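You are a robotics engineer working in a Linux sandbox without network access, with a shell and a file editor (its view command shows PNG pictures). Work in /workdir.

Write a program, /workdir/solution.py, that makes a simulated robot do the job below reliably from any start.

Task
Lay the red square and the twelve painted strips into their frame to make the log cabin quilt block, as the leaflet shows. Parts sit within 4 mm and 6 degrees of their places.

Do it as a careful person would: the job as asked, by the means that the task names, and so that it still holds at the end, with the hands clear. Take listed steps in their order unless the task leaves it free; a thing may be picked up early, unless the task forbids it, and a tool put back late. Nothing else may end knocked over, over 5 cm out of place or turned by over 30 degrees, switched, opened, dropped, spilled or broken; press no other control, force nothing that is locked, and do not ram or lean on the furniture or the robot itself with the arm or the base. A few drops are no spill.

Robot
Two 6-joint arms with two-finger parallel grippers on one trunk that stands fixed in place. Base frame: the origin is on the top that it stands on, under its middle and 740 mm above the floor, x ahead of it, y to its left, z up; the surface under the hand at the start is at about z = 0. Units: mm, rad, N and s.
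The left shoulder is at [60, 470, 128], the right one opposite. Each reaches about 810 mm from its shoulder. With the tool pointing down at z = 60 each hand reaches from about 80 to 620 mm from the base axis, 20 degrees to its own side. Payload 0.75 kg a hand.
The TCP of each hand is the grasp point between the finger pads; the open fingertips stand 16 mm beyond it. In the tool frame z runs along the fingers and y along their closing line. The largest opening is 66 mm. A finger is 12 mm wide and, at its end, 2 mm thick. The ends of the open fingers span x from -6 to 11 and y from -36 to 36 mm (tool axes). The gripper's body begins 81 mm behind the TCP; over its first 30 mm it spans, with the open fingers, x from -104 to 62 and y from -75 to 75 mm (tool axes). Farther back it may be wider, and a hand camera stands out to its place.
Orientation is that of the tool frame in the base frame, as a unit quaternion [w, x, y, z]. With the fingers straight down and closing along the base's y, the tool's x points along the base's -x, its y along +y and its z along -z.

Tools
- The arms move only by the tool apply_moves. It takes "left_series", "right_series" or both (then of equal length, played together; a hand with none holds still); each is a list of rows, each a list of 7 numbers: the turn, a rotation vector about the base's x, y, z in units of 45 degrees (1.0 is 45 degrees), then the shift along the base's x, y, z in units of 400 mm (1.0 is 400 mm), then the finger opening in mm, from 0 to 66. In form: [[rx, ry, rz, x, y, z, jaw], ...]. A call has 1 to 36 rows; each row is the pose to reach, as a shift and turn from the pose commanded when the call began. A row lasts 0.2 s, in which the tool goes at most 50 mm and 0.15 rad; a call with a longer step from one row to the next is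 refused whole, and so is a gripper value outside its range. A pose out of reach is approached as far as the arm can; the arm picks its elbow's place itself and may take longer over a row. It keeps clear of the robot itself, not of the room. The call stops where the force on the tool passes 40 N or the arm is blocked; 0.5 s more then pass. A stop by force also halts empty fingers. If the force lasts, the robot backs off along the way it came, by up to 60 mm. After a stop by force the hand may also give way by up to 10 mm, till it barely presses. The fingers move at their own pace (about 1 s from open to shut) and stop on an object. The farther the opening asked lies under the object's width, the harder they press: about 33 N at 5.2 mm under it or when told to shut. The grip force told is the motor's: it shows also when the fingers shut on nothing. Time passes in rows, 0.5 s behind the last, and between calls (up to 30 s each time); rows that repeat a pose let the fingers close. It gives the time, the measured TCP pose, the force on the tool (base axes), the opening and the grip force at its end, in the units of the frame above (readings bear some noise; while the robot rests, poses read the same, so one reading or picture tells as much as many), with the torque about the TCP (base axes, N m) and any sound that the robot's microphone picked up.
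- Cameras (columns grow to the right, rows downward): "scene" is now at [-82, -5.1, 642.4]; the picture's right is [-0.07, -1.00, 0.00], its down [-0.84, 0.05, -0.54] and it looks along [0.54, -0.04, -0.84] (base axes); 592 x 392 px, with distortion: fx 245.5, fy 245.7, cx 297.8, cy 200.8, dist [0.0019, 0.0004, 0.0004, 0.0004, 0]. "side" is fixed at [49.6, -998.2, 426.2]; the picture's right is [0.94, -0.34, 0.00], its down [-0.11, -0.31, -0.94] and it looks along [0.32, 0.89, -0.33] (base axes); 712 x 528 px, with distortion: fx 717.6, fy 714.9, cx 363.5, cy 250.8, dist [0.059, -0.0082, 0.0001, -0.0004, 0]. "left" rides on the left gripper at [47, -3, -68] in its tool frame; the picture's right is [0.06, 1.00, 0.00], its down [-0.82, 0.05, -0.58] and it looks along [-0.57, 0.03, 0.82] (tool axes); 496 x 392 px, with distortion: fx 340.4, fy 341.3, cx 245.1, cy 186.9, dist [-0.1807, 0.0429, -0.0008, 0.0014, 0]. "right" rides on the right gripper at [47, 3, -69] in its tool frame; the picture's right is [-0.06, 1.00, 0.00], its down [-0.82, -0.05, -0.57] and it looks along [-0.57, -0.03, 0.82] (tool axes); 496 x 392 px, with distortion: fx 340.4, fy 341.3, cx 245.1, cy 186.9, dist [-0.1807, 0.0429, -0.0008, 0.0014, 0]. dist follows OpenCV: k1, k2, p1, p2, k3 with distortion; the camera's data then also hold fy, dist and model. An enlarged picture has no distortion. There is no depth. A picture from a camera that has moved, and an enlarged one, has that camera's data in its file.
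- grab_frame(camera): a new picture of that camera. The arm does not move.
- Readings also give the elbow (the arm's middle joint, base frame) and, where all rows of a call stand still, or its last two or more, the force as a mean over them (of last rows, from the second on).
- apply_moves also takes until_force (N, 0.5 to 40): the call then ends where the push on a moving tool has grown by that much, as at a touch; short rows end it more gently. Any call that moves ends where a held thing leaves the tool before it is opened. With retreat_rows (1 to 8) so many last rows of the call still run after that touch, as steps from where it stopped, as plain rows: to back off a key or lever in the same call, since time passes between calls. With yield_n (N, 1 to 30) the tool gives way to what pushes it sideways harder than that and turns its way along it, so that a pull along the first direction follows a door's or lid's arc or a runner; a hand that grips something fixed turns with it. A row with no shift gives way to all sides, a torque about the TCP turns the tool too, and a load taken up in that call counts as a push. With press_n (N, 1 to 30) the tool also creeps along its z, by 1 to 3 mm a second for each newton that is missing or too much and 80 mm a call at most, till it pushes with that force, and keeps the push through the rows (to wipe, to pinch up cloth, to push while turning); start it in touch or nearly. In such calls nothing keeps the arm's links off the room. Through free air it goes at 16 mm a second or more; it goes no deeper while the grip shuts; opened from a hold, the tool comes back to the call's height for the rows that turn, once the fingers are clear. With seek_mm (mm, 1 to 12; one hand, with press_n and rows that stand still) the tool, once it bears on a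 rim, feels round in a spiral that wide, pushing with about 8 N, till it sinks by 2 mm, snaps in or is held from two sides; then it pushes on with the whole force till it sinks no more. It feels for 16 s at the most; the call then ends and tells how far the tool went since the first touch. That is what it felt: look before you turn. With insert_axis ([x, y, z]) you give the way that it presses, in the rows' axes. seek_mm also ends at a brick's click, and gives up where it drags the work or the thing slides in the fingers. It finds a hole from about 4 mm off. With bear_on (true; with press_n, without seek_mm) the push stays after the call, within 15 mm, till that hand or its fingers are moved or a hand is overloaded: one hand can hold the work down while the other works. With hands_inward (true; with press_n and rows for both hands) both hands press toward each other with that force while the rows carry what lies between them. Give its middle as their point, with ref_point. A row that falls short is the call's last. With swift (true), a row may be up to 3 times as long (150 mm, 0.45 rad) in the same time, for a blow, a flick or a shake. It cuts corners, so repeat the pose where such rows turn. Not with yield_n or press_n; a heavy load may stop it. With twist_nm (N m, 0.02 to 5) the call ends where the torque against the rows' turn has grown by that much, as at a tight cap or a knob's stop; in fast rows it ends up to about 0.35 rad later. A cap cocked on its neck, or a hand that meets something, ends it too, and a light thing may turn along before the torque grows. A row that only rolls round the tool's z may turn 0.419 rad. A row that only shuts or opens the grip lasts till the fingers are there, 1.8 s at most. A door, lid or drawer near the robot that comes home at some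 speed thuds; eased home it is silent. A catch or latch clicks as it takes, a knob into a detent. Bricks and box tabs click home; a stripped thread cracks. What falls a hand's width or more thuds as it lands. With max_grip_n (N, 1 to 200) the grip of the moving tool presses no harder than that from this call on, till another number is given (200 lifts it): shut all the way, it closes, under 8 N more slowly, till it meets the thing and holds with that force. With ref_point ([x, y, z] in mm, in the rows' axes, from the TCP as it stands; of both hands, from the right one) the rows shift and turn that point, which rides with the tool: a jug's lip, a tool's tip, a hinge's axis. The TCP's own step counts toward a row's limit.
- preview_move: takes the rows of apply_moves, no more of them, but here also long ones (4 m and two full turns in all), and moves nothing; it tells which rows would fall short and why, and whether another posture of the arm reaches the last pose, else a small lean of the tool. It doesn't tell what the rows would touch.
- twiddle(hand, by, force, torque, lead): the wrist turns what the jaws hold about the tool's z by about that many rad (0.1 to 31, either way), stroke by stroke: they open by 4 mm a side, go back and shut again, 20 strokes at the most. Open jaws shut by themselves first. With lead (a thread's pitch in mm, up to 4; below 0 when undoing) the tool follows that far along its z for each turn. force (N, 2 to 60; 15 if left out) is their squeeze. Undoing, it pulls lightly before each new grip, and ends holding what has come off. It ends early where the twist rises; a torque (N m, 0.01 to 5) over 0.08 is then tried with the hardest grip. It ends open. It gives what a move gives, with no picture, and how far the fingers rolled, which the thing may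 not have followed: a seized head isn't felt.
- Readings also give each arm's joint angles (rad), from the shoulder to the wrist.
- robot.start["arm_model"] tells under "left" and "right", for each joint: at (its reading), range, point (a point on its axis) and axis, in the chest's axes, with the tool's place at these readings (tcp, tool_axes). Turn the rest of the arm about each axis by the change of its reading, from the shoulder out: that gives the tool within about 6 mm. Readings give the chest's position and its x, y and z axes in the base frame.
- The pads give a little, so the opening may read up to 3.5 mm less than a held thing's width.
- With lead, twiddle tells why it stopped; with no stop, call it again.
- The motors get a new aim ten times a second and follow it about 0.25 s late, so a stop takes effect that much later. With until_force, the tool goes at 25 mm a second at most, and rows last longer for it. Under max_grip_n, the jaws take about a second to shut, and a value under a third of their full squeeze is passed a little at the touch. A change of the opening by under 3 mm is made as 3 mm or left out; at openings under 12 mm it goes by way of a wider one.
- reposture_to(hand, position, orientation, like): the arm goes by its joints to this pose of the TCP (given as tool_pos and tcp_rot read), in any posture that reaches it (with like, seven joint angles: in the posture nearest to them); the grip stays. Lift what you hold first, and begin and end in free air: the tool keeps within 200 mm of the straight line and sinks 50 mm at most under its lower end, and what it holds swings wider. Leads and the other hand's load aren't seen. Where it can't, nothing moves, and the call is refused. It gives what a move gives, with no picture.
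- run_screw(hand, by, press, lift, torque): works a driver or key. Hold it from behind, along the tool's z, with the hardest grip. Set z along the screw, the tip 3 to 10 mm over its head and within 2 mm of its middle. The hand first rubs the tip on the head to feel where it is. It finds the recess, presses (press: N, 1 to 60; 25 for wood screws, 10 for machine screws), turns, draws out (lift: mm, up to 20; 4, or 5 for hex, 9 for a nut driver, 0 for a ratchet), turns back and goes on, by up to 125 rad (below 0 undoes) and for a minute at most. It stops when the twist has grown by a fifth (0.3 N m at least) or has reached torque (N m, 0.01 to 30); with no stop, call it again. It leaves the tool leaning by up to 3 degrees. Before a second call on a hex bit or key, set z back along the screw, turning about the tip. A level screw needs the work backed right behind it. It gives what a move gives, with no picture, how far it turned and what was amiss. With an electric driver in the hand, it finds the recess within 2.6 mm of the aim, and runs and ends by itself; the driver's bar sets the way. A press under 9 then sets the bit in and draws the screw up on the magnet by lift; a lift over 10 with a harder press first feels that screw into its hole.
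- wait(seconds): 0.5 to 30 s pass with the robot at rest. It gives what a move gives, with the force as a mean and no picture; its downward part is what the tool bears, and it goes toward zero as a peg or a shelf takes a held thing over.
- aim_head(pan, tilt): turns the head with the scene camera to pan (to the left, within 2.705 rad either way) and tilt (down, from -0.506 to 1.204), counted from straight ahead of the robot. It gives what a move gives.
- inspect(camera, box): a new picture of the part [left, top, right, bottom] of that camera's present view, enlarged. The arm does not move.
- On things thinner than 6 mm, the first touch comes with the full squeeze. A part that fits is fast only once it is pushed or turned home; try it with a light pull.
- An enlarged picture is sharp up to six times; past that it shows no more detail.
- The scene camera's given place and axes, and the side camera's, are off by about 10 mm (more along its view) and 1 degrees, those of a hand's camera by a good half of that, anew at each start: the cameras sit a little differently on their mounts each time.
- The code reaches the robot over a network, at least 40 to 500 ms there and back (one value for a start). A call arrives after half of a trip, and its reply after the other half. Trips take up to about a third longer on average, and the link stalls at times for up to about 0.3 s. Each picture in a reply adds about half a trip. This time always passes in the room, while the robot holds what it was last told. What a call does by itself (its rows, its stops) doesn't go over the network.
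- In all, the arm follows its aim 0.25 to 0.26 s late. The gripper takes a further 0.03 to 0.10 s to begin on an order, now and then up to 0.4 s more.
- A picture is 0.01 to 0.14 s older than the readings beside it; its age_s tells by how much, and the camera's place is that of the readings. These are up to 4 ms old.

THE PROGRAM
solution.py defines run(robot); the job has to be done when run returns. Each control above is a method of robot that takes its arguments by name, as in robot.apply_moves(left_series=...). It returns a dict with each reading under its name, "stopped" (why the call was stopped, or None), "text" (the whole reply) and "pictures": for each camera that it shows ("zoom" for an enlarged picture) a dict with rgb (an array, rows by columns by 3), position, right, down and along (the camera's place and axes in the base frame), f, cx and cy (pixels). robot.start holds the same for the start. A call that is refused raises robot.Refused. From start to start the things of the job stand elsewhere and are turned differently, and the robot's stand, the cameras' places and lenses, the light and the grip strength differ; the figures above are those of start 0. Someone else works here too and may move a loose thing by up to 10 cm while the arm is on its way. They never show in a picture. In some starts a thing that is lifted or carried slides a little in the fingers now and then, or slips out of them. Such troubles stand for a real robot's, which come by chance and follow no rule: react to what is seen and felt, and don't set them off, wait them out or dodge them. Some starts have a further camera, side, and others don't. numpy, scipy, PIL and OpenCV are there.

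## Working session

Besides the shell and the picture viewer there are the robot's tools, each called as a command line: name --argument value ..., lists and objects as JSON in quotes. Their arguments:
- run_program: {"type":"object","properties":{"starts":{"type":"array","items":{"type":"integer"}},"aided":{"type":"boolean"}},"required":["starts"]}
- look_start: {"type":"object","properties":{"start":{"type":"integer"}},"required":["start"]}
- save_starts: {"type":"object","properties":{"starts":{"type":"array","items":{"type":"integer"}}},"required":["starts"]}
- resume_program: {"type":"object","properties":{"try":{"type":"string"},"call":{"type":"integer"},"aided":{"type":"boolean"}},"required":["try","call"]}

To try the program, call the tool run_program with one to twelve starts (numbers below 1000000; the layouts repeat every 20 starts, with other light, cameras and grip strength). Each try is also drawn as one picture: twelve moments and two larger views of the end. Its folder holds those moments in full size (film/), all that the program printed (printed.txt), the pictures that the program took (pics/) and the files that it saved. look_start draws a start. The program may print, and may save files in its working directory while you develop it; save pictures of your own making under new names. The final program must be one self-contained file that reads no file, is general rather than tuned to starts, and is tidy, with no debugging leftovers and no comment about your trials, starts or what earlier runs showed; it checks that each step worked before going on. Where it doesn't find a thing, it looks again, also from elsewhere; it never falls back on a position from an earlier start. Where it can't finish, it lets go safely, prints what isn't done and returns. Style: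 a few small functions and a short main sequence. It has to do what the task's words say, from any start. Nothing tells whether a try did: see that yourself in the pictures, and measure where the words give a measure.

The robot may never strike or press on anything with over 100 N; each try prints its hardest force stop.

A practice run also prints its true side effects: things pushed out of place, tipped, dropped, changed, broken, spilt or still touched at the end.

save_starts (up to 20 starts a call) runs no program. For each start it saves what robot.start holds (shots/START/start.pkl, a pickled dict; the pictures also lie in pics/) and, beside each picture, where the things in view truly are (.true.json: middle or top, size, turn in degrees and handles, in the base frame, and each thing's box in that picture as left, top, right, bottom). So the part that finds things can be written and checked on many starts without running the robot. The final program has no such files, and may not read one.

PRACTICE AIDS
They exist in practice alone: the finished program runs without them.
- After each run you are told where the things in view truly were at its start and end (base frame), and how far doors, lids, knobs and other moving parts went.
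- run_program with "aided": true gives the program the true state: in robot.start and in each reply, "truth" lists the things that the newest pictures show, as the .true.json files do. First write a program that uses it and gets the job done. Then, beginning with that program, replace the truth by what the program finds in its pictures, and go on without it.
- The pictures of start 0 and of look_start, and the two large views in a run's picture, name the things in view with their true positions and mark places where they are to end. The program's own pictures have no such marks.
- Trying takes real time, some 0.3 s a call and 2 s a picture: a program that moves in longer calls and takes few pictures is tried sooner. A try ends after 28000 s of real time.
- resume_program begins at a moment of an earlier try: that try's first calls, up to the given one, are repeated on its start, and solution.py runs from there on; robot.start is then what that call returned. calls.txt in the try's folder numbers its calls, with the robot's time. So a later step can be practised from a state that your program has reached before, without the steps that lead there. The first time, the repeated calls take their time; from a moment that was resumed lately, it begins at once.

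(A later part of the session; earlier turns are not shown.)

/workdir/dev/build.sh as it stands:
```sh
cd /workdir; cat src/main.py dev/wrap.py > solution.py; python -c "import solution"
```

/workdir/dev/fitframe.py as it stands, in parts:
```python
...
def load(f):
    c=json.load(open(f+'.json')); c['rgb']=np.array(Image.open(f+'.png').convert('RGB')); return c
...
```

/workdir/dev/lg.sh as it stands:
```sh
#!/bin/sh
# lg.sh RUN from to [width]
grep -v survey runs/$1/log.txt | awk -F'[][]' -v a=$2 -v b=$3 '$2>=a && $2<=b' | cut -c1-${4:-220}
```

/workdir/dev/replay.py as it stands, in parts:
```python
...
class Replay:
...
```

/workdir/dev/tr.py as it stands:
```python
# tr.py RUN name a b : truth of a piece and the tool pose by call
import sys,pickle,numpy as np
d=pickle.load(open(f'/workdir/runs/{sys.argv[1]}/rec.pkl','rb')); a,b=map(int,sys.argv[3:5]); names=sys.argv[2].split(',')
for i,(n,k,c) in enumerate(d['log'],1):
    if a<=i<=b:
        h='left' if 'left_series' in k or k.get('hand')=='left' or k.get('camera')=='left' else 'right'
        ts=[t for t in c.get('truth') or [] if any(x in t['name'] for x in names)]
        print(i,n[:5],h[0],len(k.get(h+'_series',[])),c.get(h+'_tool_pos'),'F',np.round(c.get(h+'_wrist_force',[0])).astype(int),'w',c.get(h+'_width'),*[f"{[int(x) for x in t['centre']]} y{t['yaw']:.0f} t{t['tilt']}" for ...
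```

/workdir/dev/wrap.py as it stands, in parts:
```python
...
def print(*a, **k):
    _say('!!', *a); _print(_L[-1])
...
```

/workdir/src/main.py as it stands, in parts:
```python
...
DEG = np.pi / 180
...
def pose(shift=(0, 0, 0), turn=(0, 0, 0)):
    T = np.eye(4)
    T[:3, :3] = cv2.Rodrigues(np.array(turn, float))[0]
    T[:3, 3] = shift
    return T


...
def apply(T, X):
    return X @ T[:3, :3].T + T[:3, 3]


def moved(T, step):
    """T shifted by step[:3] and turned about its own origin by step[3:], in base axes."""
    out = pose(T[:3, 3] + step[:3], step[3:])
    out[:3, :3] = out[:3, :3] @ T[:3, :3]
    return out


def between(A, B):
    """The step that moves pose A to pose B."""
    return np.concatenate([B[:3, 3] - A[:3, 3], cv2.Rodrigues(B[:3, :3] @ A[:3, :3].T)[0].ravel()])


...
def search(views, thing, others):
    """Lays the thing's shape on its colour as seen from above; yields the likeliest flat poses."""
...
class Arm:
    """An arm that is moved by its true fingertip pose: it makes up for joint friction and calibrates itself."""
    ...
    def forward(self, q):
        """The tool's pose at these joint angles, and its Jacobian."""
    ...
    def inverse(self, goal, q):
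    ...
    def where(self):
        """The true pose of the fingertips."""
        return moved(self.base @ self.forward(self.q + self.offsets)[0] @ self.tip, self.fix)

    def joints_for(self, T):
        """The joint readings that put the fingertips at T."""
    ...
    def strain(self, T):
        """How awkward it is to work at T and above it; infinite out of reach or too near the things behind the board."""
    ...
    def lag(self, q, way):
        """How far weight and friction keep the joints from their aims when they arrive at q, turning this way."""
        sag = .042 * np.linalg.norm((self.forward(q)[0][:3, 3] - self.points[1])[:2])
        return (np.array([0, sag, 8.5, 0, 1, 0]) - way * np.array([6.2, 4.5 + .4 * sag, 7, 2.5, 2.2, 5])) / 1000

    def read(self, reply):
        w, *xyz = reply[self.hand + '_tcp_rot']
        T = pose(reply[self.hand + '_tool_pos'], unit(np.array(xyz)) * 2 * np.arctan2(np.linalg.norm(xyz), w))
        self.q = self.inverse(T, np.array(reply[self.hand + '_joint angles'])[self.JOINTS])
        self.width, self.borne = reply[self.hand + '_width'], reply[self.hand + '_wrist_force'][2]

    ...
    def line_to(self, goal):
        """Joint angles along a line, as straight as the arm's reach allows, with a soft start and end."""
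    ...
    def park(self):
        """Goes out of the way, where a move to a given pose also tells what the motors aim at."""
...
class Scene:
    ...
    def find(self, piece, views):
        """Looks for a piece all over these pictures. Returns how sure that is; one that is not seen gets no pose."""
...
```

```bash
cd /workdir; python - <<'EOF'
import pickle,numpy as np,collections,glob,re
d=pickle.load(open('runs/014_start303/rec.pkl','rb'))
for i in (267,269):
    n,k,c=d['log'][i-1]; print(i,re.sub(r'\n(left|right)_.*','',c['text'])[:900]); print(np.round(k['right_series'][-1],3))
cnt=collections.Counter()
for f in glob.glob('runs/01[34]*/rec.pkl'):
    for n,k,c in pickle.load(open(f,'rb'))['log']:
        for l in c['text'].split('\n'):
            if not re.match(r'(left_|right_|t:|chest|head)',l): cnt[re.sub(r'-?[\d.]+','#',l)[:170]]+=1
for k,v in cnt.most_common(25): print(v,k)
EOF
```

```text
267 t: 559.4
right hand out of reach, approached as far as the arm can: row 33 (row 33: the arm would meet the robot's body; short by 3.0 mm and 0.035 rad)
right joints allow a turn about the tool's z of: [4.363, -1.745]
chest position: [-0.1, 0.1, 127.8]
chest axes: [[1.0, 0.0, 0.0], [0.0, 1.0, 0.0], [0.0, 0.0, 1.0]]
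head pan, tilt: [-0.12, 0.951]
[-0.135  1.433  3.566 -0.836 -0.3   -0.083  0.   ]
269 t: 562.4
right hand out of reach, approached as far as the arm can: row 7 (row 7: the arm would meet the robot's body; short by 13.0 mm and 0.087 rad)
right joints allow a turn about the tool's z of: [4.189, -1.745]
chest position: [-0.1, 0.1, 127.8]
chest axes: [[1.0, 0.0, 0.0], [0.0, 1.0, 0.0], [0.0, 0.0, 1.0]]
head pan, tilt: [-0.12, 0.951]
[-0.001  0.015 -0.003 -0.009 -0.002 -0.122  0.   ]
4487 right joints allow a turn about the tool's z of: [#, #]
2154 taken
1979 left joints allow a turn about the tool's z of: [#, #]
997 # times; it has an f, cx and cy of its own
85 right hand out of reach, approached as far as the arm can: row # (row #: the arm is stretched; short by # mm and # rad)
80 stops so far: #, the hardest at # N
34 right hand out of reach, approached as far as the arm can: row # (row #: joint # at its end (# is at the shoulder); short by # mm and # rad)
5 stopped in row # (left hand): the held thing left the tool; the commanded pose is now the measured one
4 right hand out of reach, approached as far as the arm can: row # (row #: the arm would meet the robot's body; short by # mm and # rad)
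2 stopped in row # (right hand): the held thing left the tool; the commanded pose is now the measured one
1 stopped in row # (right hand): the force on the tool passed its limit at # N (the readings are from after the stop); the commanded pose is now the measured one
```

```bash
cd /workdir; python dev/tr.py 014_start310 "frame,short blue" 196 236 | cut -c1-170; sh dev/lg.sh 014_start310 205 243 200 | grep -v hold
```

```text
196 apply r 4 [413.4, -149.1, 56.8] F [-8 -6 -1] w 65.9 [390, -90, 23] y90 t0 [541, -21, 21] y-76 t0 
197 apply r 7 [413.9, -149.4, 88.4] F [ 1  1 -4] w 65.9 [390, -90, 23] y90 t0 [541, -21, 21] y-76 t0 
198 apply r 22 [269.3, -475.3, 235.5] F [4 1 2] w 65.9 [390, -90, 23] y90 t0 [541, -21, 21] y-76 t0 
199 inspe r 0 None F [0] w None [390, -90, 23] y90 t0 [541, -21, 21] y-76 t0 
200 apply r 21 [331.0, -346.7, 91.4] F [-2 -2  1] w 65.9 [390, -90, 23] y90 t0 [541, -21, 21] y-76 t0 
201 grab_ r 0 None F [0] w None [390, -90, 23] y90 t0 [541, -21, 21] y-76 t0 
202 apply r 8 [334.5, -302.8, 50.2] F [-3 -4  0] w 35.5 [390, -90, 23] y90 t0 [541, -21, 21] y-76 t0 
203 grab_ r 0 None F [0] w None [390, -90, 23] y90 t0 [541, -21, 21] y-76 t0 
204 apply r 5 [334.4, -301.3, 36.9] F [ 2 -1  3] w 35.5 [390, -90, 23] y90 t0 [541, -21, 21] y-76 t0 
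205 apply r 2 [333.7, -300.8, 36.0] F [3 1 6] w 20.7 [390, -90, 23] y90 t0 [541, -21, 21] y-76 t0 
206 apply r 8 [334.1, -300.9, 90.8] F [ 0 -1 -4] w 20.7 [390, -90, 23] y90 t0 [541, -21, 21] y-76 t0 
207 apply r 13 [455.6, -101.3, 87.7] F [-9 -8 -2] w 20.7 [390, -90, 23] y90 t0 [541, -21, 21] y-76 t0 
208 grab_ r 0 None F [0] w None [390, -90, 23] y90 t0 [541, -21, 21] y-76 t0 
209 apply r 6 [455.6, -101.9, 65.4] F [ 9 10 -1] w 20.7 [390, -90, 23] y90 t0 [541, -21, 21] y-76 t0 
210 grab_ r 0 None F [0] w None [390, -90, 23] y90 t0 [541, -21, 21] y-76 t0 
211 apply r 5 [455.7, -101.9, 54.3] F [1 0 3] w 20.7 [390, -90, 23] y90 t0 [541, -21, 21] y-76 t0 
212 grab_ r 0 None F [0] w None [390, -90, 23] y90 t0 [541, -21, 21] y-76 t0 
213 apply r 4 [449.4, -102.1, 53.8] F [10  9 -1] w 20.7 [390, -90, 23] y90 t0 [541, -21, 21] y-76 t0 
214 apply r 3 [448.5, -101.5, 54.9] F [10  9 -1] w 20.7 [390, -90, 23] y90 t0 [541, -21, 21] y-76 t0 
215 apply r 3 [449.4, -101.6, 55.5] F [10 10 -1] w 20.7 [390, -90, 23] y90 t0 [541, -21, 21] y-76 t0 
216 apply r 2 [449.1, -102.6, 55.8] F [ 4  3 -2] w 24.8 [390, -90, 23] y90 t0 [541, -21, 21] y-76 t0 
217 apply r 6 [448.6, -102.8, 77.5] F [ 1  0 -4] w 24.8 [390, -90, 23] y90 t0 [541, -21, 21] y-76 t0 
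218 apply r 5 [448.7, -102.4, 89.8] F [ 2  2 -3] w 24.8 [390, -90, 23] y90 t0 [541, -21, 21] y-76 t0 
219 apply r 22 [269.8, -475.7, 236.1] F [4 1 2] w 24.8 [390, -90, 23] y90 t0 [541, -21, 21] y-76 t0 
220 inspe r 0 None F [0] w None [390, -90, 23] y90 t0 [541, -21, 21] y-76 t0 
221 apply l 25 [532.5, -2.1, 84.0] F [-12  11  -1] w 65.9 [390, -90, 23] y90 t0 [541, -21, 21] y-76 t0 
222 grab_ l 0 None F [0] w None [390, -90, 23] y90 t0 [541, -21, 21] y-76 t0 
223 apply l 7 [532.7, 8.9, 44.3] F [ 13 -11  -1] w 35.5 [390, -90, 23] y90 t0 [541, -21, 21] y-76 t0 
224 grab_ l 0 None F [0] w None [390, -90, 23] y90 t0 [541, -21, 21] y-76 t0 
225 apply l 5 [533.1, -1.5, 31.5] F [0 1 2] w 35.5 [390, -90, 23] y90 t0 [541, -21, 21] y-76 t0 
226 apply l 4 [533.8, 1.0, 28.8] F [-11   9   0] w 35.5 [390, -90, 23] y90 t0 [541, -21, 21] y-76 t0 
227 apply l 2 [534.8, 0.6, 28.4] F [ 8 -7  3] w 20.7 [390, -90, 23] y90 t0 [542, -21, 21] y-77 t0 
228 apply l 8 [534.9, 1.0, 82.7] F [ 1  0 -4] w 20.7 [390, -90, 23] y90 t0 [542, -20, 74] y-77 t0 
229 apply l 36 [427.3, -31.4, 90.5] F [  7 -15   2] w 21.1 [398, -56, 23] y92 t0 [427, -10, 66] y111 t41 
230 apply l 29 [367.8, -39.5, 87.2] F [ 3 -8 -2] w 20.7 [398, -56, 23] y92 t0 [399, -28, 78] y3 t5 
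231 grab_ l 0 None F [0] w None [398, -56, 23] y92 t0 [399, -28, 78] y3 t5 
232 apply l 36 [196.3, -1.9, 88.0] F [ 2 -8 -1] w 20.7 [398, -56, 23] y92 t0 [185, 2, 67] y-176 t38 
233 apply l 25 [106.2, 20.4, 88.3] F [ 2 -7 -2] w 20.7 [398, -56, 23] y92 t0 [112, 1, 81] y-89 t6 
234 apply l 8 [107.2, 21.5, 30.5] F [-1  1  1] w 20.7 [398, -56, 23] y92 t0 [113, 2, 23] y-89 t6 
235 apply l 5 [104.4, 21.2, 20.1] F [ 1 -1  3] w 20.7 [398, -56, 23] y92 t0 [110, 1, 13] y-89 t6 
236 apply l 2 [104.1, 20.8, 20.1] F [ 2 -1  3] w 30.7 [398, -56, 23] y92 t0 [109, 1, 8] y-90 t0 
[205] jaw 0 20.7
[208] sight right True at [464.6 -99.1 73.7] innov [0.1 -0.1 0.5 -0. 0.1 -0.1] fix [0.1 -0.1 0.4 -0. 0.1 -0.1] frame:23/0.70 red s:54/0.96 scre:29/1.00 lcre:32/0.91 stea:16/0.94 ltea:56/0.98 sblu:31/0
[210] sight right True at [465.1 -99.3 51.6] innov [0.3 -0.1 0.5 0.1 0.1 0. ] fix [0.3 -0.1 0.5 0.1 0.1 0. ] frame:43/0.68 red s:46/1.00 scre:38/1.00 lcre:36/0.97 stea:6/0.86 ltea:29/1.00 sblu:15/0.94
[211] move right [464.7 -99.1 41.3] n 1 err [0.6 -0.1 -0.8 0.3 -0.2 0.2] F3
[212] sight right True at [465.1 -99.2 40.2] innov [0. -0.1 0. -0.1 0.1 -0. ] fix [0. -0.1 0. -0.1 0.1 -0. ] frame:45/0.66 red s:36/0.97 scre:36/0.95 lcre:32/0.94 stea:0/0.00 ltea:13/0.93 syel:4/1.00 
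[215] move right [458.8 -99. 41.4] n 3 err [-0.1 0.2 0. 0.2 -0.4 0. ] F-1
[216] jaw 25.2 24.8
[220] BLOCK frame [403.4 -89.9 24. ] 0.1 tilt 0 m0.96 red(0.3,-1.6,0d m80)=0,-1 scre(0.2,0.9,0d m100)=0,1 lcre(0.4,-0.2,0d m100)=0,0 stea(-0.8,0.8,2d m93)=-1,1 ltea(1.2,0.4,1d m100)=1,0 syel(0.2,1.3,0
[222] sight left True at [549.4 -5.6 75.8] innov [-1.4 -0.6 -0.5 0.1 0. -0.1] fix [-0.1 -0. -0.1 0. -0. -0. ] frame:32/0.84 stea:57/0.93 lyel:36/0.80 sblu:63/0.90
[224] sight left True at [550.6 4.6 36.3] innov [0.4 -0.5 -0. 0. -0.1 -0. ] fix [0.2 -0.2 -0.1 -0. -0.1 -0. ] frame:22/1.00 sblu:41/0.85
[226] move left [551.2 -3.8 21.8] n 2 err [0.5 0.5 -1. 0.1 0.2 -0.4] F0
[227] jaw 0 20.7
[231] sight left False at [396.7 -28.8 74.8] innov [0. 0. 0. 0. 0. 0.] fix [0. 0. 0. 0. 0. 0.] frame:24/0.40 red s:4/0.08 scre:0/0.00 lcre:2/0.06 stea:0/0.00 ltea:0/0.00 syel:0/0.00 lyel:0/0.00
[231] !! the frame has moved
[235] move left [125. 16.3 9.1] n 1 err [-1.4 0.3 -0.2 0.2 0. -0.1] F3
[236] jaw 30.2 30.7
[243] BLOCK frame [411.4 -55.4 24. ] 1.9 tilt 0 m0.95 red(-4.2,-1.9,6d m69)=-5,-1 scre(1.6,1.6,3d m98)=1,1 lcre(-2.0,-4.1,5d m90)=-3,-4 stea(-8.1,2.5,5d m77)=-9,3 ltea(-0.5,5.1,6d m97)=0,5 syel(0.5,2.
[243] !! NUDGE 10.1 [47.5 43.5] [-0. 1.]
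```

```bash
cd /workdir/dev; cat > j0.py <<'EOF'
# joint aims and readings for every move of the recorded runs
from dbg import *
import glob
rows=[]
for f in sorted(glob.glob('/workdir/runs/01[3-9]*')):
    run=f.split('/')[-1]
    if run[-3:] in ('303','209'): continue
    R=Replay(run); arms={h:S.Arm(R,h) for h in ('left','right')}; aimT={h:None for h in arms}
    for i,(n,k,c) in enumerate(R.log,1):
        if n=='reposture_to':
            h=k['hand']; a=arms[h]; a.read(c); aimT[h]=S.pose(k['position'],(0,np.pi,0)); a.aim=a.inverse(aimT[h],a.q)
        if n=='apply_moves':
            h='left' if 'left_series' in k else 'right'; a=arms[h]; q0=a.q; a.read(c)
            if c['stopped'] or 'out of reach' in c['text']: aimT[h]=None
            if aimT[h] is None: continue
            rs=np.array(k[h+'_series']); Ts=[S.moved(aimT[h],np.r_[r[3:6]*400,r[:3]*45*S.DEG]) for r in rs[-6:]]; aimT[h]=Ts[-1]
            aim0=a.aim; a.aim=a.inverse(aimT[h],a.q); pre=a.inverse(Ts[0],a.q)
            rows.append(dict(run=run,n=i,hand=h,rows=len(rs),q0=q0,q1=a.q,a0=aim0,a1=a.aim,pre=pre,sag=a.lag(a.q,0),fr=a.lag(a.q,0)-a.lag(a.q,1),jaw=rs[-1,6],z=a.forward(a.q)[0][2,3],J=a.forward(a.q)[1]))
pickle.dump(rows,open('/workdir/ds/joints.pk','wb')); print(len(rows))
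EOF
python j0.py; cat > j1.py <<'EOF'
import pickle,numpy as np
np.set_printoptions(precision=1,suppress=True,linewidth=200)
R=pickle.load(open('/workdir/ds/joints.pk','rb'))
A=lambda k,rs:np.array([r[k] for r in rs])*1000
for key in sorted({(r['run'],r['hand']) for r in R}):
    rs=[r for r in R if (r['run'],r['hand'])==key and r['rows']<=8]
    dq=A('q1',rs)-A('q0',rs); lag=A('q1',rs)-A('a1',rs)-A('sag',rs); fr=A('fr',rs); way=np.sign(dq); out=[]
    for j in range(6):
        m=(abs(dq[:,j])>1.2)&(abs(dq[:,j])<30)&(np.sign(A('a1',rs)-A('a0',rs))[:,j]==way[:,j])
        if m.sum()<8: out.append('       -       '); continue
        X=np.c_[np.ones(m.sum()),-way[m,j]*fr[m,j]]; c=np.linalg.lstsq(X,lag[m,j],rcond=None)[0]
        out.append(f'{c[0]:4.1f} x{c[1]:.2f} s{(lag[m,j]-X@c).std():.1f}')
    print(key[0][-3:],key[1][0],' | '.join(out))
EOF
python j1.py
```

```text
5906
t15 l -0.5 x0.72 s2.8 | -0.5 x0.87 s3.6 |  1.1 x0.43 s3.2 | -1.0 x1.01 s2.5 |  0.2 x-0.74 s4.2 |  0.5 x0.82 s3.8
t15 r -0.1 x0.69 s2.0 |  1.7 x1.00 s4.0 |  0.6 x1.03 s5.5 |  0.4 x0.54 s2.9 | -1.4 x0.58 s3.9 |  1.0 x0.86 s4.1
201 l  0.6 x0.91 s1.5 |  2.3 x0.99 s2.5 | -0.1 x0.94 s4.2 | -0.2 x0.41 s2.2 | -0.4 x0.57 s3.9 | -0.8 x0.71 s3.8
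201 r  0.8 x1.00 s2.0 |  3.2 x0.90 s7.7 | -4.3 x1.03 s6.8 | -0.4 x0.80 s2.8 |  1.7 x0.35 s4.9 |  1.0 x0.74 s3.7
202 l -1.6 x0.73 s4.6 | -1.7 x0.87 s6.5 |  0.5 x0.91 s5.1 |  0.3 x0.94 s2.1 |  0.9 x-0.19 s3.7 |  0.5 x0.84 s3.4
202 r  0.3 x1.00 s2.2 |  1.8 x1.01 s2.9 |  0.9 x1.21 s4.9 | -0.3 x0.50 s2.9 | -1.9 x0.46 s3.9 |  0.7 x0.58 s3.6
205 l  3.6 x0.96 s2.4 |  1.2 x0.89 s5.6 |  8.8 x0.62 s12.9 | -0.5 x0.40 s4.0 | -4.8 x0.23 s8.1 |  0.0 x0.55 s5.0
205 r  0.1 x0.70 s1.7 |  0.8 x1.00 s3.6 |  1.9 x1.33 s6.7 |  0.5 x0.64 s2.7 | -1.2 x1.02 s5.0 | -0.1 x0.78 s4.0
206 l  0.3 x0.90 s1.9 | -2.8 x0.58 s9.6 |  1.0 x0.62 s6.7 | -0.1 x0.44 s3.3 | -1.1 x-0.05 s3.7 | -0.4 x0.87 s3.6
206 r -0.2 x0.72 s1.8 | -0.4 x0.99 s2.6 |  4.7 x1.20 s4.0 | -0.4 x0.56 s2.3 | -2.5 x0.59 s3.9 | -0.5 x0.97 s3.6
207 l -0.1 x0.94 s1.3 | -3.6 x0.69 s7.6 |  1.9 x0.83 s3.9 |  0.2 x0.58 s2.8 | -1.4 x-0.19 s3.1 | -0.7 x0.65 s4.4
207 r  1.4 x0.82 s1.7 | -0.7 x0.93 s4.2 |  2.8 x1.09 s5.8 | -0.3 x0.57 s2.2 | -1.1 x-0.32 s3.8 |  0.2 x0.72 s4.0
208 l -0.2 x0.88 s1.3 |  1.0 x0.94 s4.5 | -0.5 x0.77 s6.9 | -0.8 x0.24 s2.6 | -0.7 x0.15 s4.8 | -0.2 x0.99 s3.1
208 r  0.1 x0.97 s2.3 |  3.4 x0.99 s5.0 | -1.9 x1.53 s5.4 | -0.4 x0.70 s3.6 |  1.6 x1.66 s6.2 | -0.8 x0.80 s4.9
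211 l -0.4 x0.91 s4.4 | -1.0 x0.97 s3.4 |  1.7 x1.16 s6.6 | -0.1 x0.47 s2.8 |  1.7 x0.45 s7.0 |  1.5 x0.22 s4.3
211 r  0.6 x0.82 s1.6 |  3.2 x0.93 s3.7 | -4.4 x1.06 s5.8 | -0.1 x0.49 s3.1 |  3.1 x0.42 s5.5 | -0.7 x0.95 s4.1
217 l -0.4 x0.85 s1.8 |  0.0 x0.93 s4.7 |  1.1 x0.95 s4.9 |  0.1 x0.63 s3.2 | -0.1 x0.51 s4.2 | -0.0 x0.72 s4.1
217 r  0.7 x0.83 s1.3 |  2.4 x1.02 s3.2 | -1.2 x1.16 s5.3 | -0.8 x0.26 s2.6 |  1.3 x0.84 s4.3 |  1.1 x0.84 s4.3
300 l -1.1 x0.90 s1.8 |  2.6 x0.98 s5.8 | -3.5 x0.65 s7.1 |  0.4 x0.48 s3.1 |  3.8 x1.02 s5.9 | -1.2 x0.93 s3.3
300 r  0.4 x1.04 s2.4 |  0.7 x0.98 s2.7 | -0.6 x1.16 s5.0 | -0.9 x0.13 s2.4 |  0.3 x-0.08 s3.3 | -0.7 x0.90 s4.5
304 l  1.1 x0.65 s3.3 | -1.7 x0.82 s6.2 |  1.6 x0.80 s4.2 | -0.2 x0.37 s2.1 | -0.7 x0.36 s3.2 | -0.4 x0.64 s4.1
304 r  0.5 x0.86 s1.7 |  0.9 x0.97 s2.6 | -0.5 x1.13 s5.2 | -0.5 x0.42 s2.8 |  1.4 x0.61 s3.7 | -0.2 x0.69 s3.7
308 l -0.6 x0.79 s1.4 |  1.8 x0.89 s3.4 |  0.3 x0.86 s3.3 |  0.6 x0.37 s3.5 |  0.6 x0.38 s5.4 | -0.6 x1.04 s4.2
308 r  0.3 x0.85 s2.2 |  0.8 x1.01 s3.0 |  0.4 x1.12 s3.4 | -0.1 x0.25 s2.4 |  0.9 x0.47 s4.0 |  0.8 x0.49 s3.9
309 l  0.4 x0.88 s1.6 |  1.6 x0.89 s5.4 | -1.3 x1.07 s5.9 |  0.1 x0.48 s1.9 |  1.9 x-0.11 s5.4 |  0.4 x0.81 s3.6
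309 r  0.8 x0.78 s1.8 |  3.6 x0.96 s4.9 | -4.2 x0.95 s6.5 | -1.4 x0.57 s3.1 |  4.7 x0.51 s5.7 |  0.9 x0.72 s4.3
310 l  0.1 x0.78 s1.9 | -1.5 x0.91 s4.1 |  3.0 x1.23 s6.8 | -1.4 x0.73 s4.0 | -3.2 x1.77 s9.7 |  0.7 x0.69 s5.5
310 r -0.5 x0.94 s1.8 |  2.6 x0.97 s3.8 | -2.8 x0.98 s6.5 |  0.6 x0.70 s3.0 |  1.6 x0.54 s5.9 | -2.2 x0.99 s4.7
312 l -0.2 x0.64 s2.6 | -1.3 x1.04 s4.2 |  3.3 x1.43 s6.8 | -0.2 x0.27 s1.7 | -2.0 x1.81 s5.4 | -0.6 x0.87 s3.5
312 r  0.9 x0.80 s1.9 |  1.4 x1.01 s4.7 |  0.7 x1.06 s4.6 | -0.5 x0.39 s2.9 |  1.9 x0.17 s4.5 | -1.1 x0.69 s3.8
313 l -0.4 x0.86 s1.4 |  1.1 x0.99 s3.9 |  1.0 x0.80 s5.7 | -0.5 x0.49 s1.9 |  0.4 x0.24 s6.1 | -0.9 x0.89 s4.2
313 r  0.1 x0.95 s1.6 |  1.3 x1.00 s2.2 | -1.0 x0.95 s4.1 | -1.0 x0.58 s2.9 |  3.1 x0.93 s3.3 |  0.1 x0.68 s3.5
314 l -0.3 x0.79 s1.7 |  3.1 x0.97 s3.8 |  0.5 x1.64 s6.6 |  0.1 x0.50 s2.8 |        -        | -0.3 x0.62 s3.9
314 r  0.1 x0.64 s1.8 |  0.9 x0.96 s3.4 |  1.3 x1.28 s4.2 |  0.1 x0.58 s2.3 | -1.2 x0.51 s3.8 | -1.3 x0.58 s3.2
316 l -0.3 x0.90 s1.7 |  1.7 x0.99 s5.2 |  0.3 x0.37 s9.2 |  0.4 x0.46 s4.0 |  0.6 x-0.88 s7.0 | -1.0 x0.60 s4.0
316 r  0.3 x0.87 s2.4 |  0.3 x0.93 s2.1 |  1.3 x1.22 s3.9 |  0.0 x0.26 s2.5 | -0.3 x0.45 s3.8 |  0.2 x0.58 s3.8
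318 l -1.0 x0.60 s2.3 |  0.3 x0.95 s3.9 |  1.7 x1.00 s6.5 |  0.9 x0.23 s2.6 | -1.7 x1.60 s4.9 | -0.2 x0.68 s2.6
318 r  0.1 x0.94 s1.6 |  1.0 x0.96 s3.9 |  1.3 x1.02 s4.0 | -1.0 x0.43 s3.0 |  0.5 x0.29 s4.2 |  0.6 x0.73 s3.3
319 l -0.2 x0.60 s1.6 |  0.1 x0.80 s5.8 |  0.6 x1.12 s7.9 |  0.1 x0.46 s2.9 | -0.9 x1.04 s6.0 |  1.3 x0.49 s4.9
319 r -0.8 x0.87 s2.2 |  0.6 x0.97 s2.8 |  0.2 x1.15 s4.4 | -0.5 x0.48 s2.5 |  1.7 x0.71 s4.4 | -0.3 x0.51 s4.1
```

```bash
cd /workdir/dev; sed -i "s/if run\[-3:\] in ('303','209'): continue/if run[-3:] in ('209',): continue/" j0.py; python j0.py; cat > j2.py <<'EOF'
import pickle,numpy as np,sys
np.set_printoptions(precision=0,suppress=True,linewidth=200,formatter={'float':lambda x:f'{x:4.0f}'})
R=pickle.load(open('/workdir/ds/joints.pk','rb'))
for r in R:
    if r['run'][-3:]==sys.argv[1] and int(sys.argv[2])<=r['n']<=int(sys.argv[3]):
        print(r['n'],r['rows'],'daim',(r['a1']-r['a0'])*1e3,'dq',(r['q1']-r['q0'])*1e3,'lag-sag',(r['q1']-r['a1']-r['sag'])*1e3)
print(r['fr']*1e3)
EOF
python j2.py 303 229 240
```

```text
6088
229 6 daim [  -0  -27   86   -3  -68   25] dq [   1   -5   83   -1  -72   20] lag-sag [  -5   14   -7    5    2   -5]
231 5 daim [ -17   50  -23   20   -0  -17] dq [  -8   25  -14   15   -1  -14] lag-sag [   4  -11    2   -0    1   -2]
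232 3 daim [  13  -29   15   -5    5   11] dq [   6   -6   16   -4   -2    8] lag-sag [  -3   12    3    0   -6   -6]
233 4 daim [ -13   30  -17    6    2   -0] dq [  -7   12  -26    9    7    3] lag-sag [   4   -6   -6    3   -1   -3]
234 3 daim [  13  -31   18   -6   -6   -0] dq [   6   -7   13   -5   -2    1] lag-sag [  -3   18  -11    4    4   -2]
235 4 daim [ -13   -0    0    0   -1  -11] dq [  -4   -1    0    0   -0   -9] lag-sag [   6   17  -10    5    5    1]
237 4 daim [  17   75 -104    9   50    0] dq [   7   31  -62    5   34    3] lag-sag [  -4  -26   32    0  -11    4]
238 4 daim [ -13    7  -13   -5    6   -0] dq [  -3   16  -29   -2   16   -1] lag-sag [   6  -17   15    4   -1    3]
239 3 daim [  -0  -34   23    0   -9   -0] dq [  -1   -1   12   -3   -6   -2] lag-sag [   5   16    5    1    2    1]
240 4 daim [  13   -2  -14    5    0    0] dq [   3  -10   -7    3  -13   -1] lag-sag [  -5    8   11   -1  -11    0]
[   6    8    7    2    2    5]
```

```bash
cd /workdir/dev; cat > j3.py <<'EOF'
import pickle,numpy as np,itertools
np.set_printoptions(precision=2,suppress=True,linewidth=200)
R=pickle.load(open('/workdir/ds/joints.pk','rb'))
keys=sorted({(r['run'],r['hand']) for r in R}); G={k:[r for r in R if (r['run'],r['hand'])==k] for k in keys}
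def test(gf,gb,decay,longw=1,dist=None):
    E=[];C=[]
    for k in keys:
        b=np.zeros(6); f=np.zeros(6); way=np.zeros(6)
        for r in G[k]:
            da,dq=r['a1']-r['a0'],r['q1']-r['q0']; act=abs(da)>5e-4
            if not act.any(): continue
            w=np.where(abs(r['a1']-r['pre'])>.003,np.sign(r['a1']-r['pre']),np.sign(da)) if r['rows']>6 else np.sign(da)
            w=np.where(act,w,way)
            b=b*(np.where((w==way)&(abs(dq)<.03),1,decay) if dist is None else np.exp(-abs(dq[:3]).max()/dist)*np.where(w==way,1,decay)); way=w
            e=act*(r['q1']-r['a1']-r['sag']+w*(r['fr']+f)-b)
            if r['rows']<=5 and r['z']>45: E.append(e); C.append(np.linalg.norm(r['J'][:3]@e))
            f=f-gf*np.clip(e,-.006,.006)*w*(1 if r['rows']<=8 else longw); b=np.clip(b+gb*e,-.012,.012)
    E=np.array(E)*1e3; return np.median(C).round(2),np.percentile(C,90).round(2),np.sqrt((np.clip(E,-10,10)**2).mean(0))
print('now',*test(0,.6,.3))
for a in [(0,0,0),(0,.3,.3),(.1,.6,.3),(.1,.3,.3),(.1,.3,1),(.2,.3,.3),(.1,.3,.3,0),(.1,.3,1,0,.1),(.1,.5,1,0,.1),(.1,.5,.6,0,.2),(.1,.3,1,1,.3),(.05,.3,1,1,.3),(.15,.4,.7,.5,.3)]: print(a,*test(*a))
EOF
python j3.py
```

```text
now 1.26 2.54 [1.48 3.09 4.94 2.12 4.52 2.33]
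(0, 0, 0) 1.46 2.8 [1.68 3.36 5.19 2.23 4.61 2.39]
(0, 0.3, 0.3) 1.27 2.51 [1.53 3.08 4.95 2.09 4.49 2.3 ]
(0.1, 0.6, 0.3) 1.27 2.8 [1.33 3.34 4.96 2.21 4.62 2.35]
(0.1, 0.3, 0.3) 1.26 2.72 [1.38 3.26 4.92 2.16 4.57 2.3 ]
(0.1, 0.3, 1) 1.28 2.81 [1.45 3.34 4.9  2.23 4.56 2.41]
(0.2, 0.3, 0.3) 1.32 2.9 [1.39 3.32 4.98 2.22 4.65 2.36]
(0.1, 0.3, 0.3, 0) 1.22 2.65 [1.37 3.14 4.91 2.14 4.57 2.3 ]
(0.1, 0.3, 1, 0, 0.1) 1.19 2.54 [1.37 3.13 4.87 2.14 4.48 2.3 ]
(0.1, 0.5, 1, 0, 0.1) 1.15 2.58 [1.33 3.11 4.9  2.16 4.53 2.32]
(0.1, 0.5, 0.6, 0, 0.2) 1.14 2.56 [1.32 3.11 4.93 2.15 4.57 2.31]
(0.1, 0.3, 1, 1, 0.3) 1.22 2.68 [1.38 3.21 4.88 2.16 4.5  2.33]
(0.05, 0.3, 1, 1, 0.3) 1.17 2.58 [1.38 3.18 4.85 2.14 4.46 2.31]
(0.15, 0.4, 0.7, 0.5, 0.3) 1.2 2.66 [1.34 3.19 4.93 2.17 4.57 2.33]
```

```bash
cd /workdir; cat src/main.py > solution.py; cat >> solution.py <<'EOF'

def run(robot):
    import pickle
    arms = [Arm(robot, 'right'), Arm(robot, 'left')]
    for a in arms: a.park()
    rng = np.random.default_rng(0); out = []
    for a in arms:
        n = 0
        while n < 260:
            T = pose((rng.uniform(20, 200), a.side * rng.uniform(-120, 330), rng.choice([10, 75])), (0, 0, rng.uniform(-np.pi, np.pi)))
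            T = T @ pose(turn=(rng.choice([0, 0, 0, 50, -50]) * DEG, 0, 0)) @ pose(turn=(0, np.pi + rng.choice([0, 0, 20, -20]) * DEG, 0))
            if a.strain(T) == np.inf: continue
            n += 1
            goal = a.joints_for(T); path = a.line_to(goal); T0 = a.forward(a.aim)[0]
            steps = [between(T0, a.forward(q)[0]) for q in list(path[::6][1:]) + [goal]]
            rows = [np.r_[s[3:] / (45 * DEG), s[:3] / 400, 30].tolist() for s in steps]
            try: text = robot.preview_move(**{a.hand + '_series': rows})['text']
            except robot.Refused as e: text = 'REFUSED ' + str(e)
            out.append((a.hand, T, goal, len(rows), text))
    pickle.dump(out, open('prev.pkl', 'wb'))
EOF
python -c "import solution"
```

```text
(no output)
```

run_program --starts '[303]' --aided true

```text
start 303: the program ran to its end; ended at 124 s after 524 calls; force stops 0; side effects: none; picture: runs/015_start303/film.png
truly, at the start (base frame, mm): quilt block frame middle [390.0, -90.0, 23.0], turned 90.0 degrees; center square middle [267.0, 152.0, 21.0], turned -122.0 degrees; short cream strip middle [208.0, -296.0, 21.0], turned -35.0 degrees; long cream strip middle [210.0, 33.0, 21.0], turned -68.0 degrees; short teal strip middle [217.0, -68.0, 21.0], turned -70.0 degrees; long teal strip middle [365.0, -497.0, 21.0], turned 22.0 degrees; short yellow strip middle [503.0, 81.0, 21.0], turned 7.0 degrees; long yellow strip middle [486.0, -260.0, 21.0], turned 180.0 degrees; short blue strip middle [435.0, 135.0, 21.0], turned -178.0 degrees; long blue strip middle [421.0, -318.0, 21.0], turned 164.0 degrees; short pink strip middle [356.0, 245.0, 21.0], turned -176.0 degrees; long pink strip middle [531.0, -389.0, 21.0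], turned -91.0 degrees; short purple strip middle [395.0, 300.0, 21.0], turned -180.0 degrees; long purple strip middle [405.0, -425.0, 21.0], turned 179.0 degrees; barn quilt project board middle [375.0, -90.0, 7.0], turned -90.0 degrees; red cloth weight middle [663.0, 238.0, 50.0], turned 90.0 degrees
truly, at the end (base frame, mm): quilt block frame middle [390.0, -90.0, 23.0], turned 90.0 degrees; center square middle [267.0, 152.0, 21.0], turned -122.0 degrees; short cream strip middle [208.0, -296.0, 21.0], turned -35.0 degrees; long cream strip middle [210.0, 33.0, 21.0], turned -68.0 degrees; short teal strip middle [217.0, -68.0, 21.0], turned -70.0 degrees; long teal strip middle [365.0, -497.0, 21.0], turned 22.0 degrees; short yellow strip middle [503.0, 81.0, 21.0], turned 7.0 degrees; long yellow strip middle [486.0, -260.0, 21.0], turned 180.0 degrees; short blue strip middle [435.0, 135.0, 21.0], turned -178.0 degrees; long blue strip middle [421.0, -318.0, 21.0], turned 164.0 degrees; short pink strip middle [356.0, 245.0, 21.0], turned -176.0 degrees; long pink strip middle [531.0, -389.0, 21.0], turned -91.0 degrees; short purple strip middle [395.0, 300.0, 21.0], turned -180.0 degrees; long purple strip middle [405.0, -425.0, 21.0], turned 179.0 degrees; barn quilt project board middle [375.0, -90.0, 7.0], turned -90.0 degrees
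truly, parts that move: dress form turns from 0 (shut) to 360 (open) degrees: -0 at the start, -0 to -0 on the way, -0 at the end
```

```bash
cd /workdir; sh dev/build.sh; cd dev; cat > p1.py <<'EOF'
from dbg import *
import re,collections
from itertools import product
P=pickle.load(open('/workdir/runs/015_start303/prev.pkl','rb')); cnt=collections.Counter()
for h,T,q,n,t in P: cnt[re.sub(r'-?[\d.]+','#',t)[:230]]+=1
for k,v in cnt.most_common(8): print(v,repr(k))
box=np.array(list(product(np.linspace(-108,60,8),np.linspace(-75,75,7),(-98,-128))))
res=[]
for h,T,q,n,t in P:
    B=S.apply(T,box); d=np.linalg.norm(B[:,:2],axis=1).min(); sh=np.linalg.norm(B[:,:2]-(60,470 if h=='left' else -470),axis=1).min()
    last=re.search(rf'row {n}\b[^;)]*',t)
    res.append((d,sh,bool(last),np.linalg.norm(T[:2,3]),T[2,3],q[2],last and last[0][:60]))
for lo in range(0,160,15):
    r=[x for x in res if lo<=x[0]<lo+15]; print(lo,len(r),sum(x[2] for x in r))
for x in res:
    if x[2] and x[0]>60: print(np.array(x[:6]),x[6])
EOF
python p1.py
```

```text
365 'every row is in reach'
13 'right hand would fall short: row #, #, #, # (row #: joint # at its end (# is at the shoulder); short by # mm and # rad; another posture of the arm reaches the last pose)'
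13 'left hand would fall short: row #, #, # (row #: joint # at its end (# is at the shoulder); short by # mm and # rad; another posture of the arm reaches the last pose)'
12 "right hand would fall short: row #, # (row #: the arm would meet the robot's body; short by # mm and # rad; no clear posture reaches the last pose from here; it does with the tool turned by [#, #, #] rad about the base axes)"
12 'left hand would fall short: row #, #, #, # (row #: joint # at its end (# is at the shoulder); short by # mm and # rad; another posture of the arm reaches the last pose)'
11 'right hand would fall short: row #, #, # (row #: joint # at its end (# is at the shoulder); short by # mm and # rad; another posture of the arm reaches the last pose)'
10 "left hand would fall short: row #, # (row #: the arm would meet the robot's body; short by # mm and # rad; no clear posture reaches the last pose from here; it does with the tool turned by [#, #, #] rad about the base axes)"
8 'right hand would fall short: row #, # (row #: joint # at its end (# is at the shoulder); short by # mm and # rad; another posture of the arm reaches the last pose)'
0 77 7
15 27 1
30 41 2
45 41 0
60 38 1
75 30 0
90 27 0
105 30 0
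120 32 0
135 24 0
150 23 0
[ 60.4 263.    1.  144.1  75.    2. ] row 7 (row 7: joint 6 at its end (1 is at the shoulder
```

```bash
cd /workdir/dev; cat > p1.py <<'EOF'
from dbg import *
import re
from itertools import product
P=pickle.load(open('/workdir/runs/015_start303/prev.pkl','rb'))
box=np.array(list(product(np.linspace(-108,60,8),np.linspace(-75,75,7),(-98,-128))))
res=[]
for h,T,q,n,t in P:
    if 'at its end' in t: continue
    B=S.apply(T,box); d=np.linalg.norm(B[:,:2],axis=1).min(); sh=np.linalg.norm(B[:,:2]-(60,470 if h=='left' else -470),axis=1).min()
    m=re.search(r'short: rows? ([\d, ]+)',t); last=bool(m) and n in map(int,m[1].replace(',',' ').split())
    res.append((d,sh,last,*T[:3,3],*(-T[:2,2]*10),*(T[:2,0]*10),q[2],t[t.find('('):][:70]))
for lo in range(0,160,15):
    r=[x for x in res if lo<=x[0]<lo+15]; print(lo,len(r),sum(x[2] for x in r))
for x in res:
    if x[2] and x[0]>40: print(np.array(x[:-1]).round().astype(int),x[-1])
EOF
python p1.py
```

```text
0 61 44
15 19 3
30 31 2
45 37 1
60 32 0
75 26 0
90 23 0
105 24 0
120 27 0
135 22 0
150 20 0
[ 202   86    1   99 -310   10   -3    2   -8    4    3] (row 3: the arm would meet the robot's body; short by 93.0 mm and 0.22
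[ 260   20    1   79 -305   10   -1   -3    3    9    3] (row 6: the arm would meet the robot's body; short by 53.0 mm and 5.53
[ 208   49    1   48 -326   10    0    0    9   -5    3] (row 4: the arm would meet the robot's body; short by 68.0 mm and 0.55
[ 216  106    1   65 -289   10    3    0    9    0    3] (row 6: the arm would meet the robot's body; short by 49.0 mm and 0.43
[ 56 396   1  24  20  75   8   1   0  10   1] (row 4: the arm would meet the robot's body; short by 13.0 mm and 0.05
[ 225   74    1   33 -318   10    0    0   -9   -4    3] (row 2: the arm would meet the robot's body; short by 70.0 mm and 0.10
[237  57   1  44 326  10   0   0 -10  -3   3] (row 2: the arm would meet the robot's body; short by 35.0 mm and 0.03
[305   5   1  68 321  10   1   3  -3  -9   3] (row 2: the arm would meet the robot's body; short by 16.0 mm and 0.07
[238  29   1  93 291  10  -2   3   5  -8   3] (row 5: the arm would meet the robot's body; short by 12.0 mm and 0.14
[202  63   1  47 314  10   0   0   9   4   3] (row 4: the arm would meet the robot's body; short by 59.0 mm and 0.47
[262  50   1 136 308  10   0   0   9  -4   3] (row 6: the arm would meet the robot's body; short by 23.0 mm and 2.95
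[297  32   1  81 265  75   5   6   8  -5   3] (row 5: the arm would meet the robot's body; short by 14.0 mm and 0.15
```

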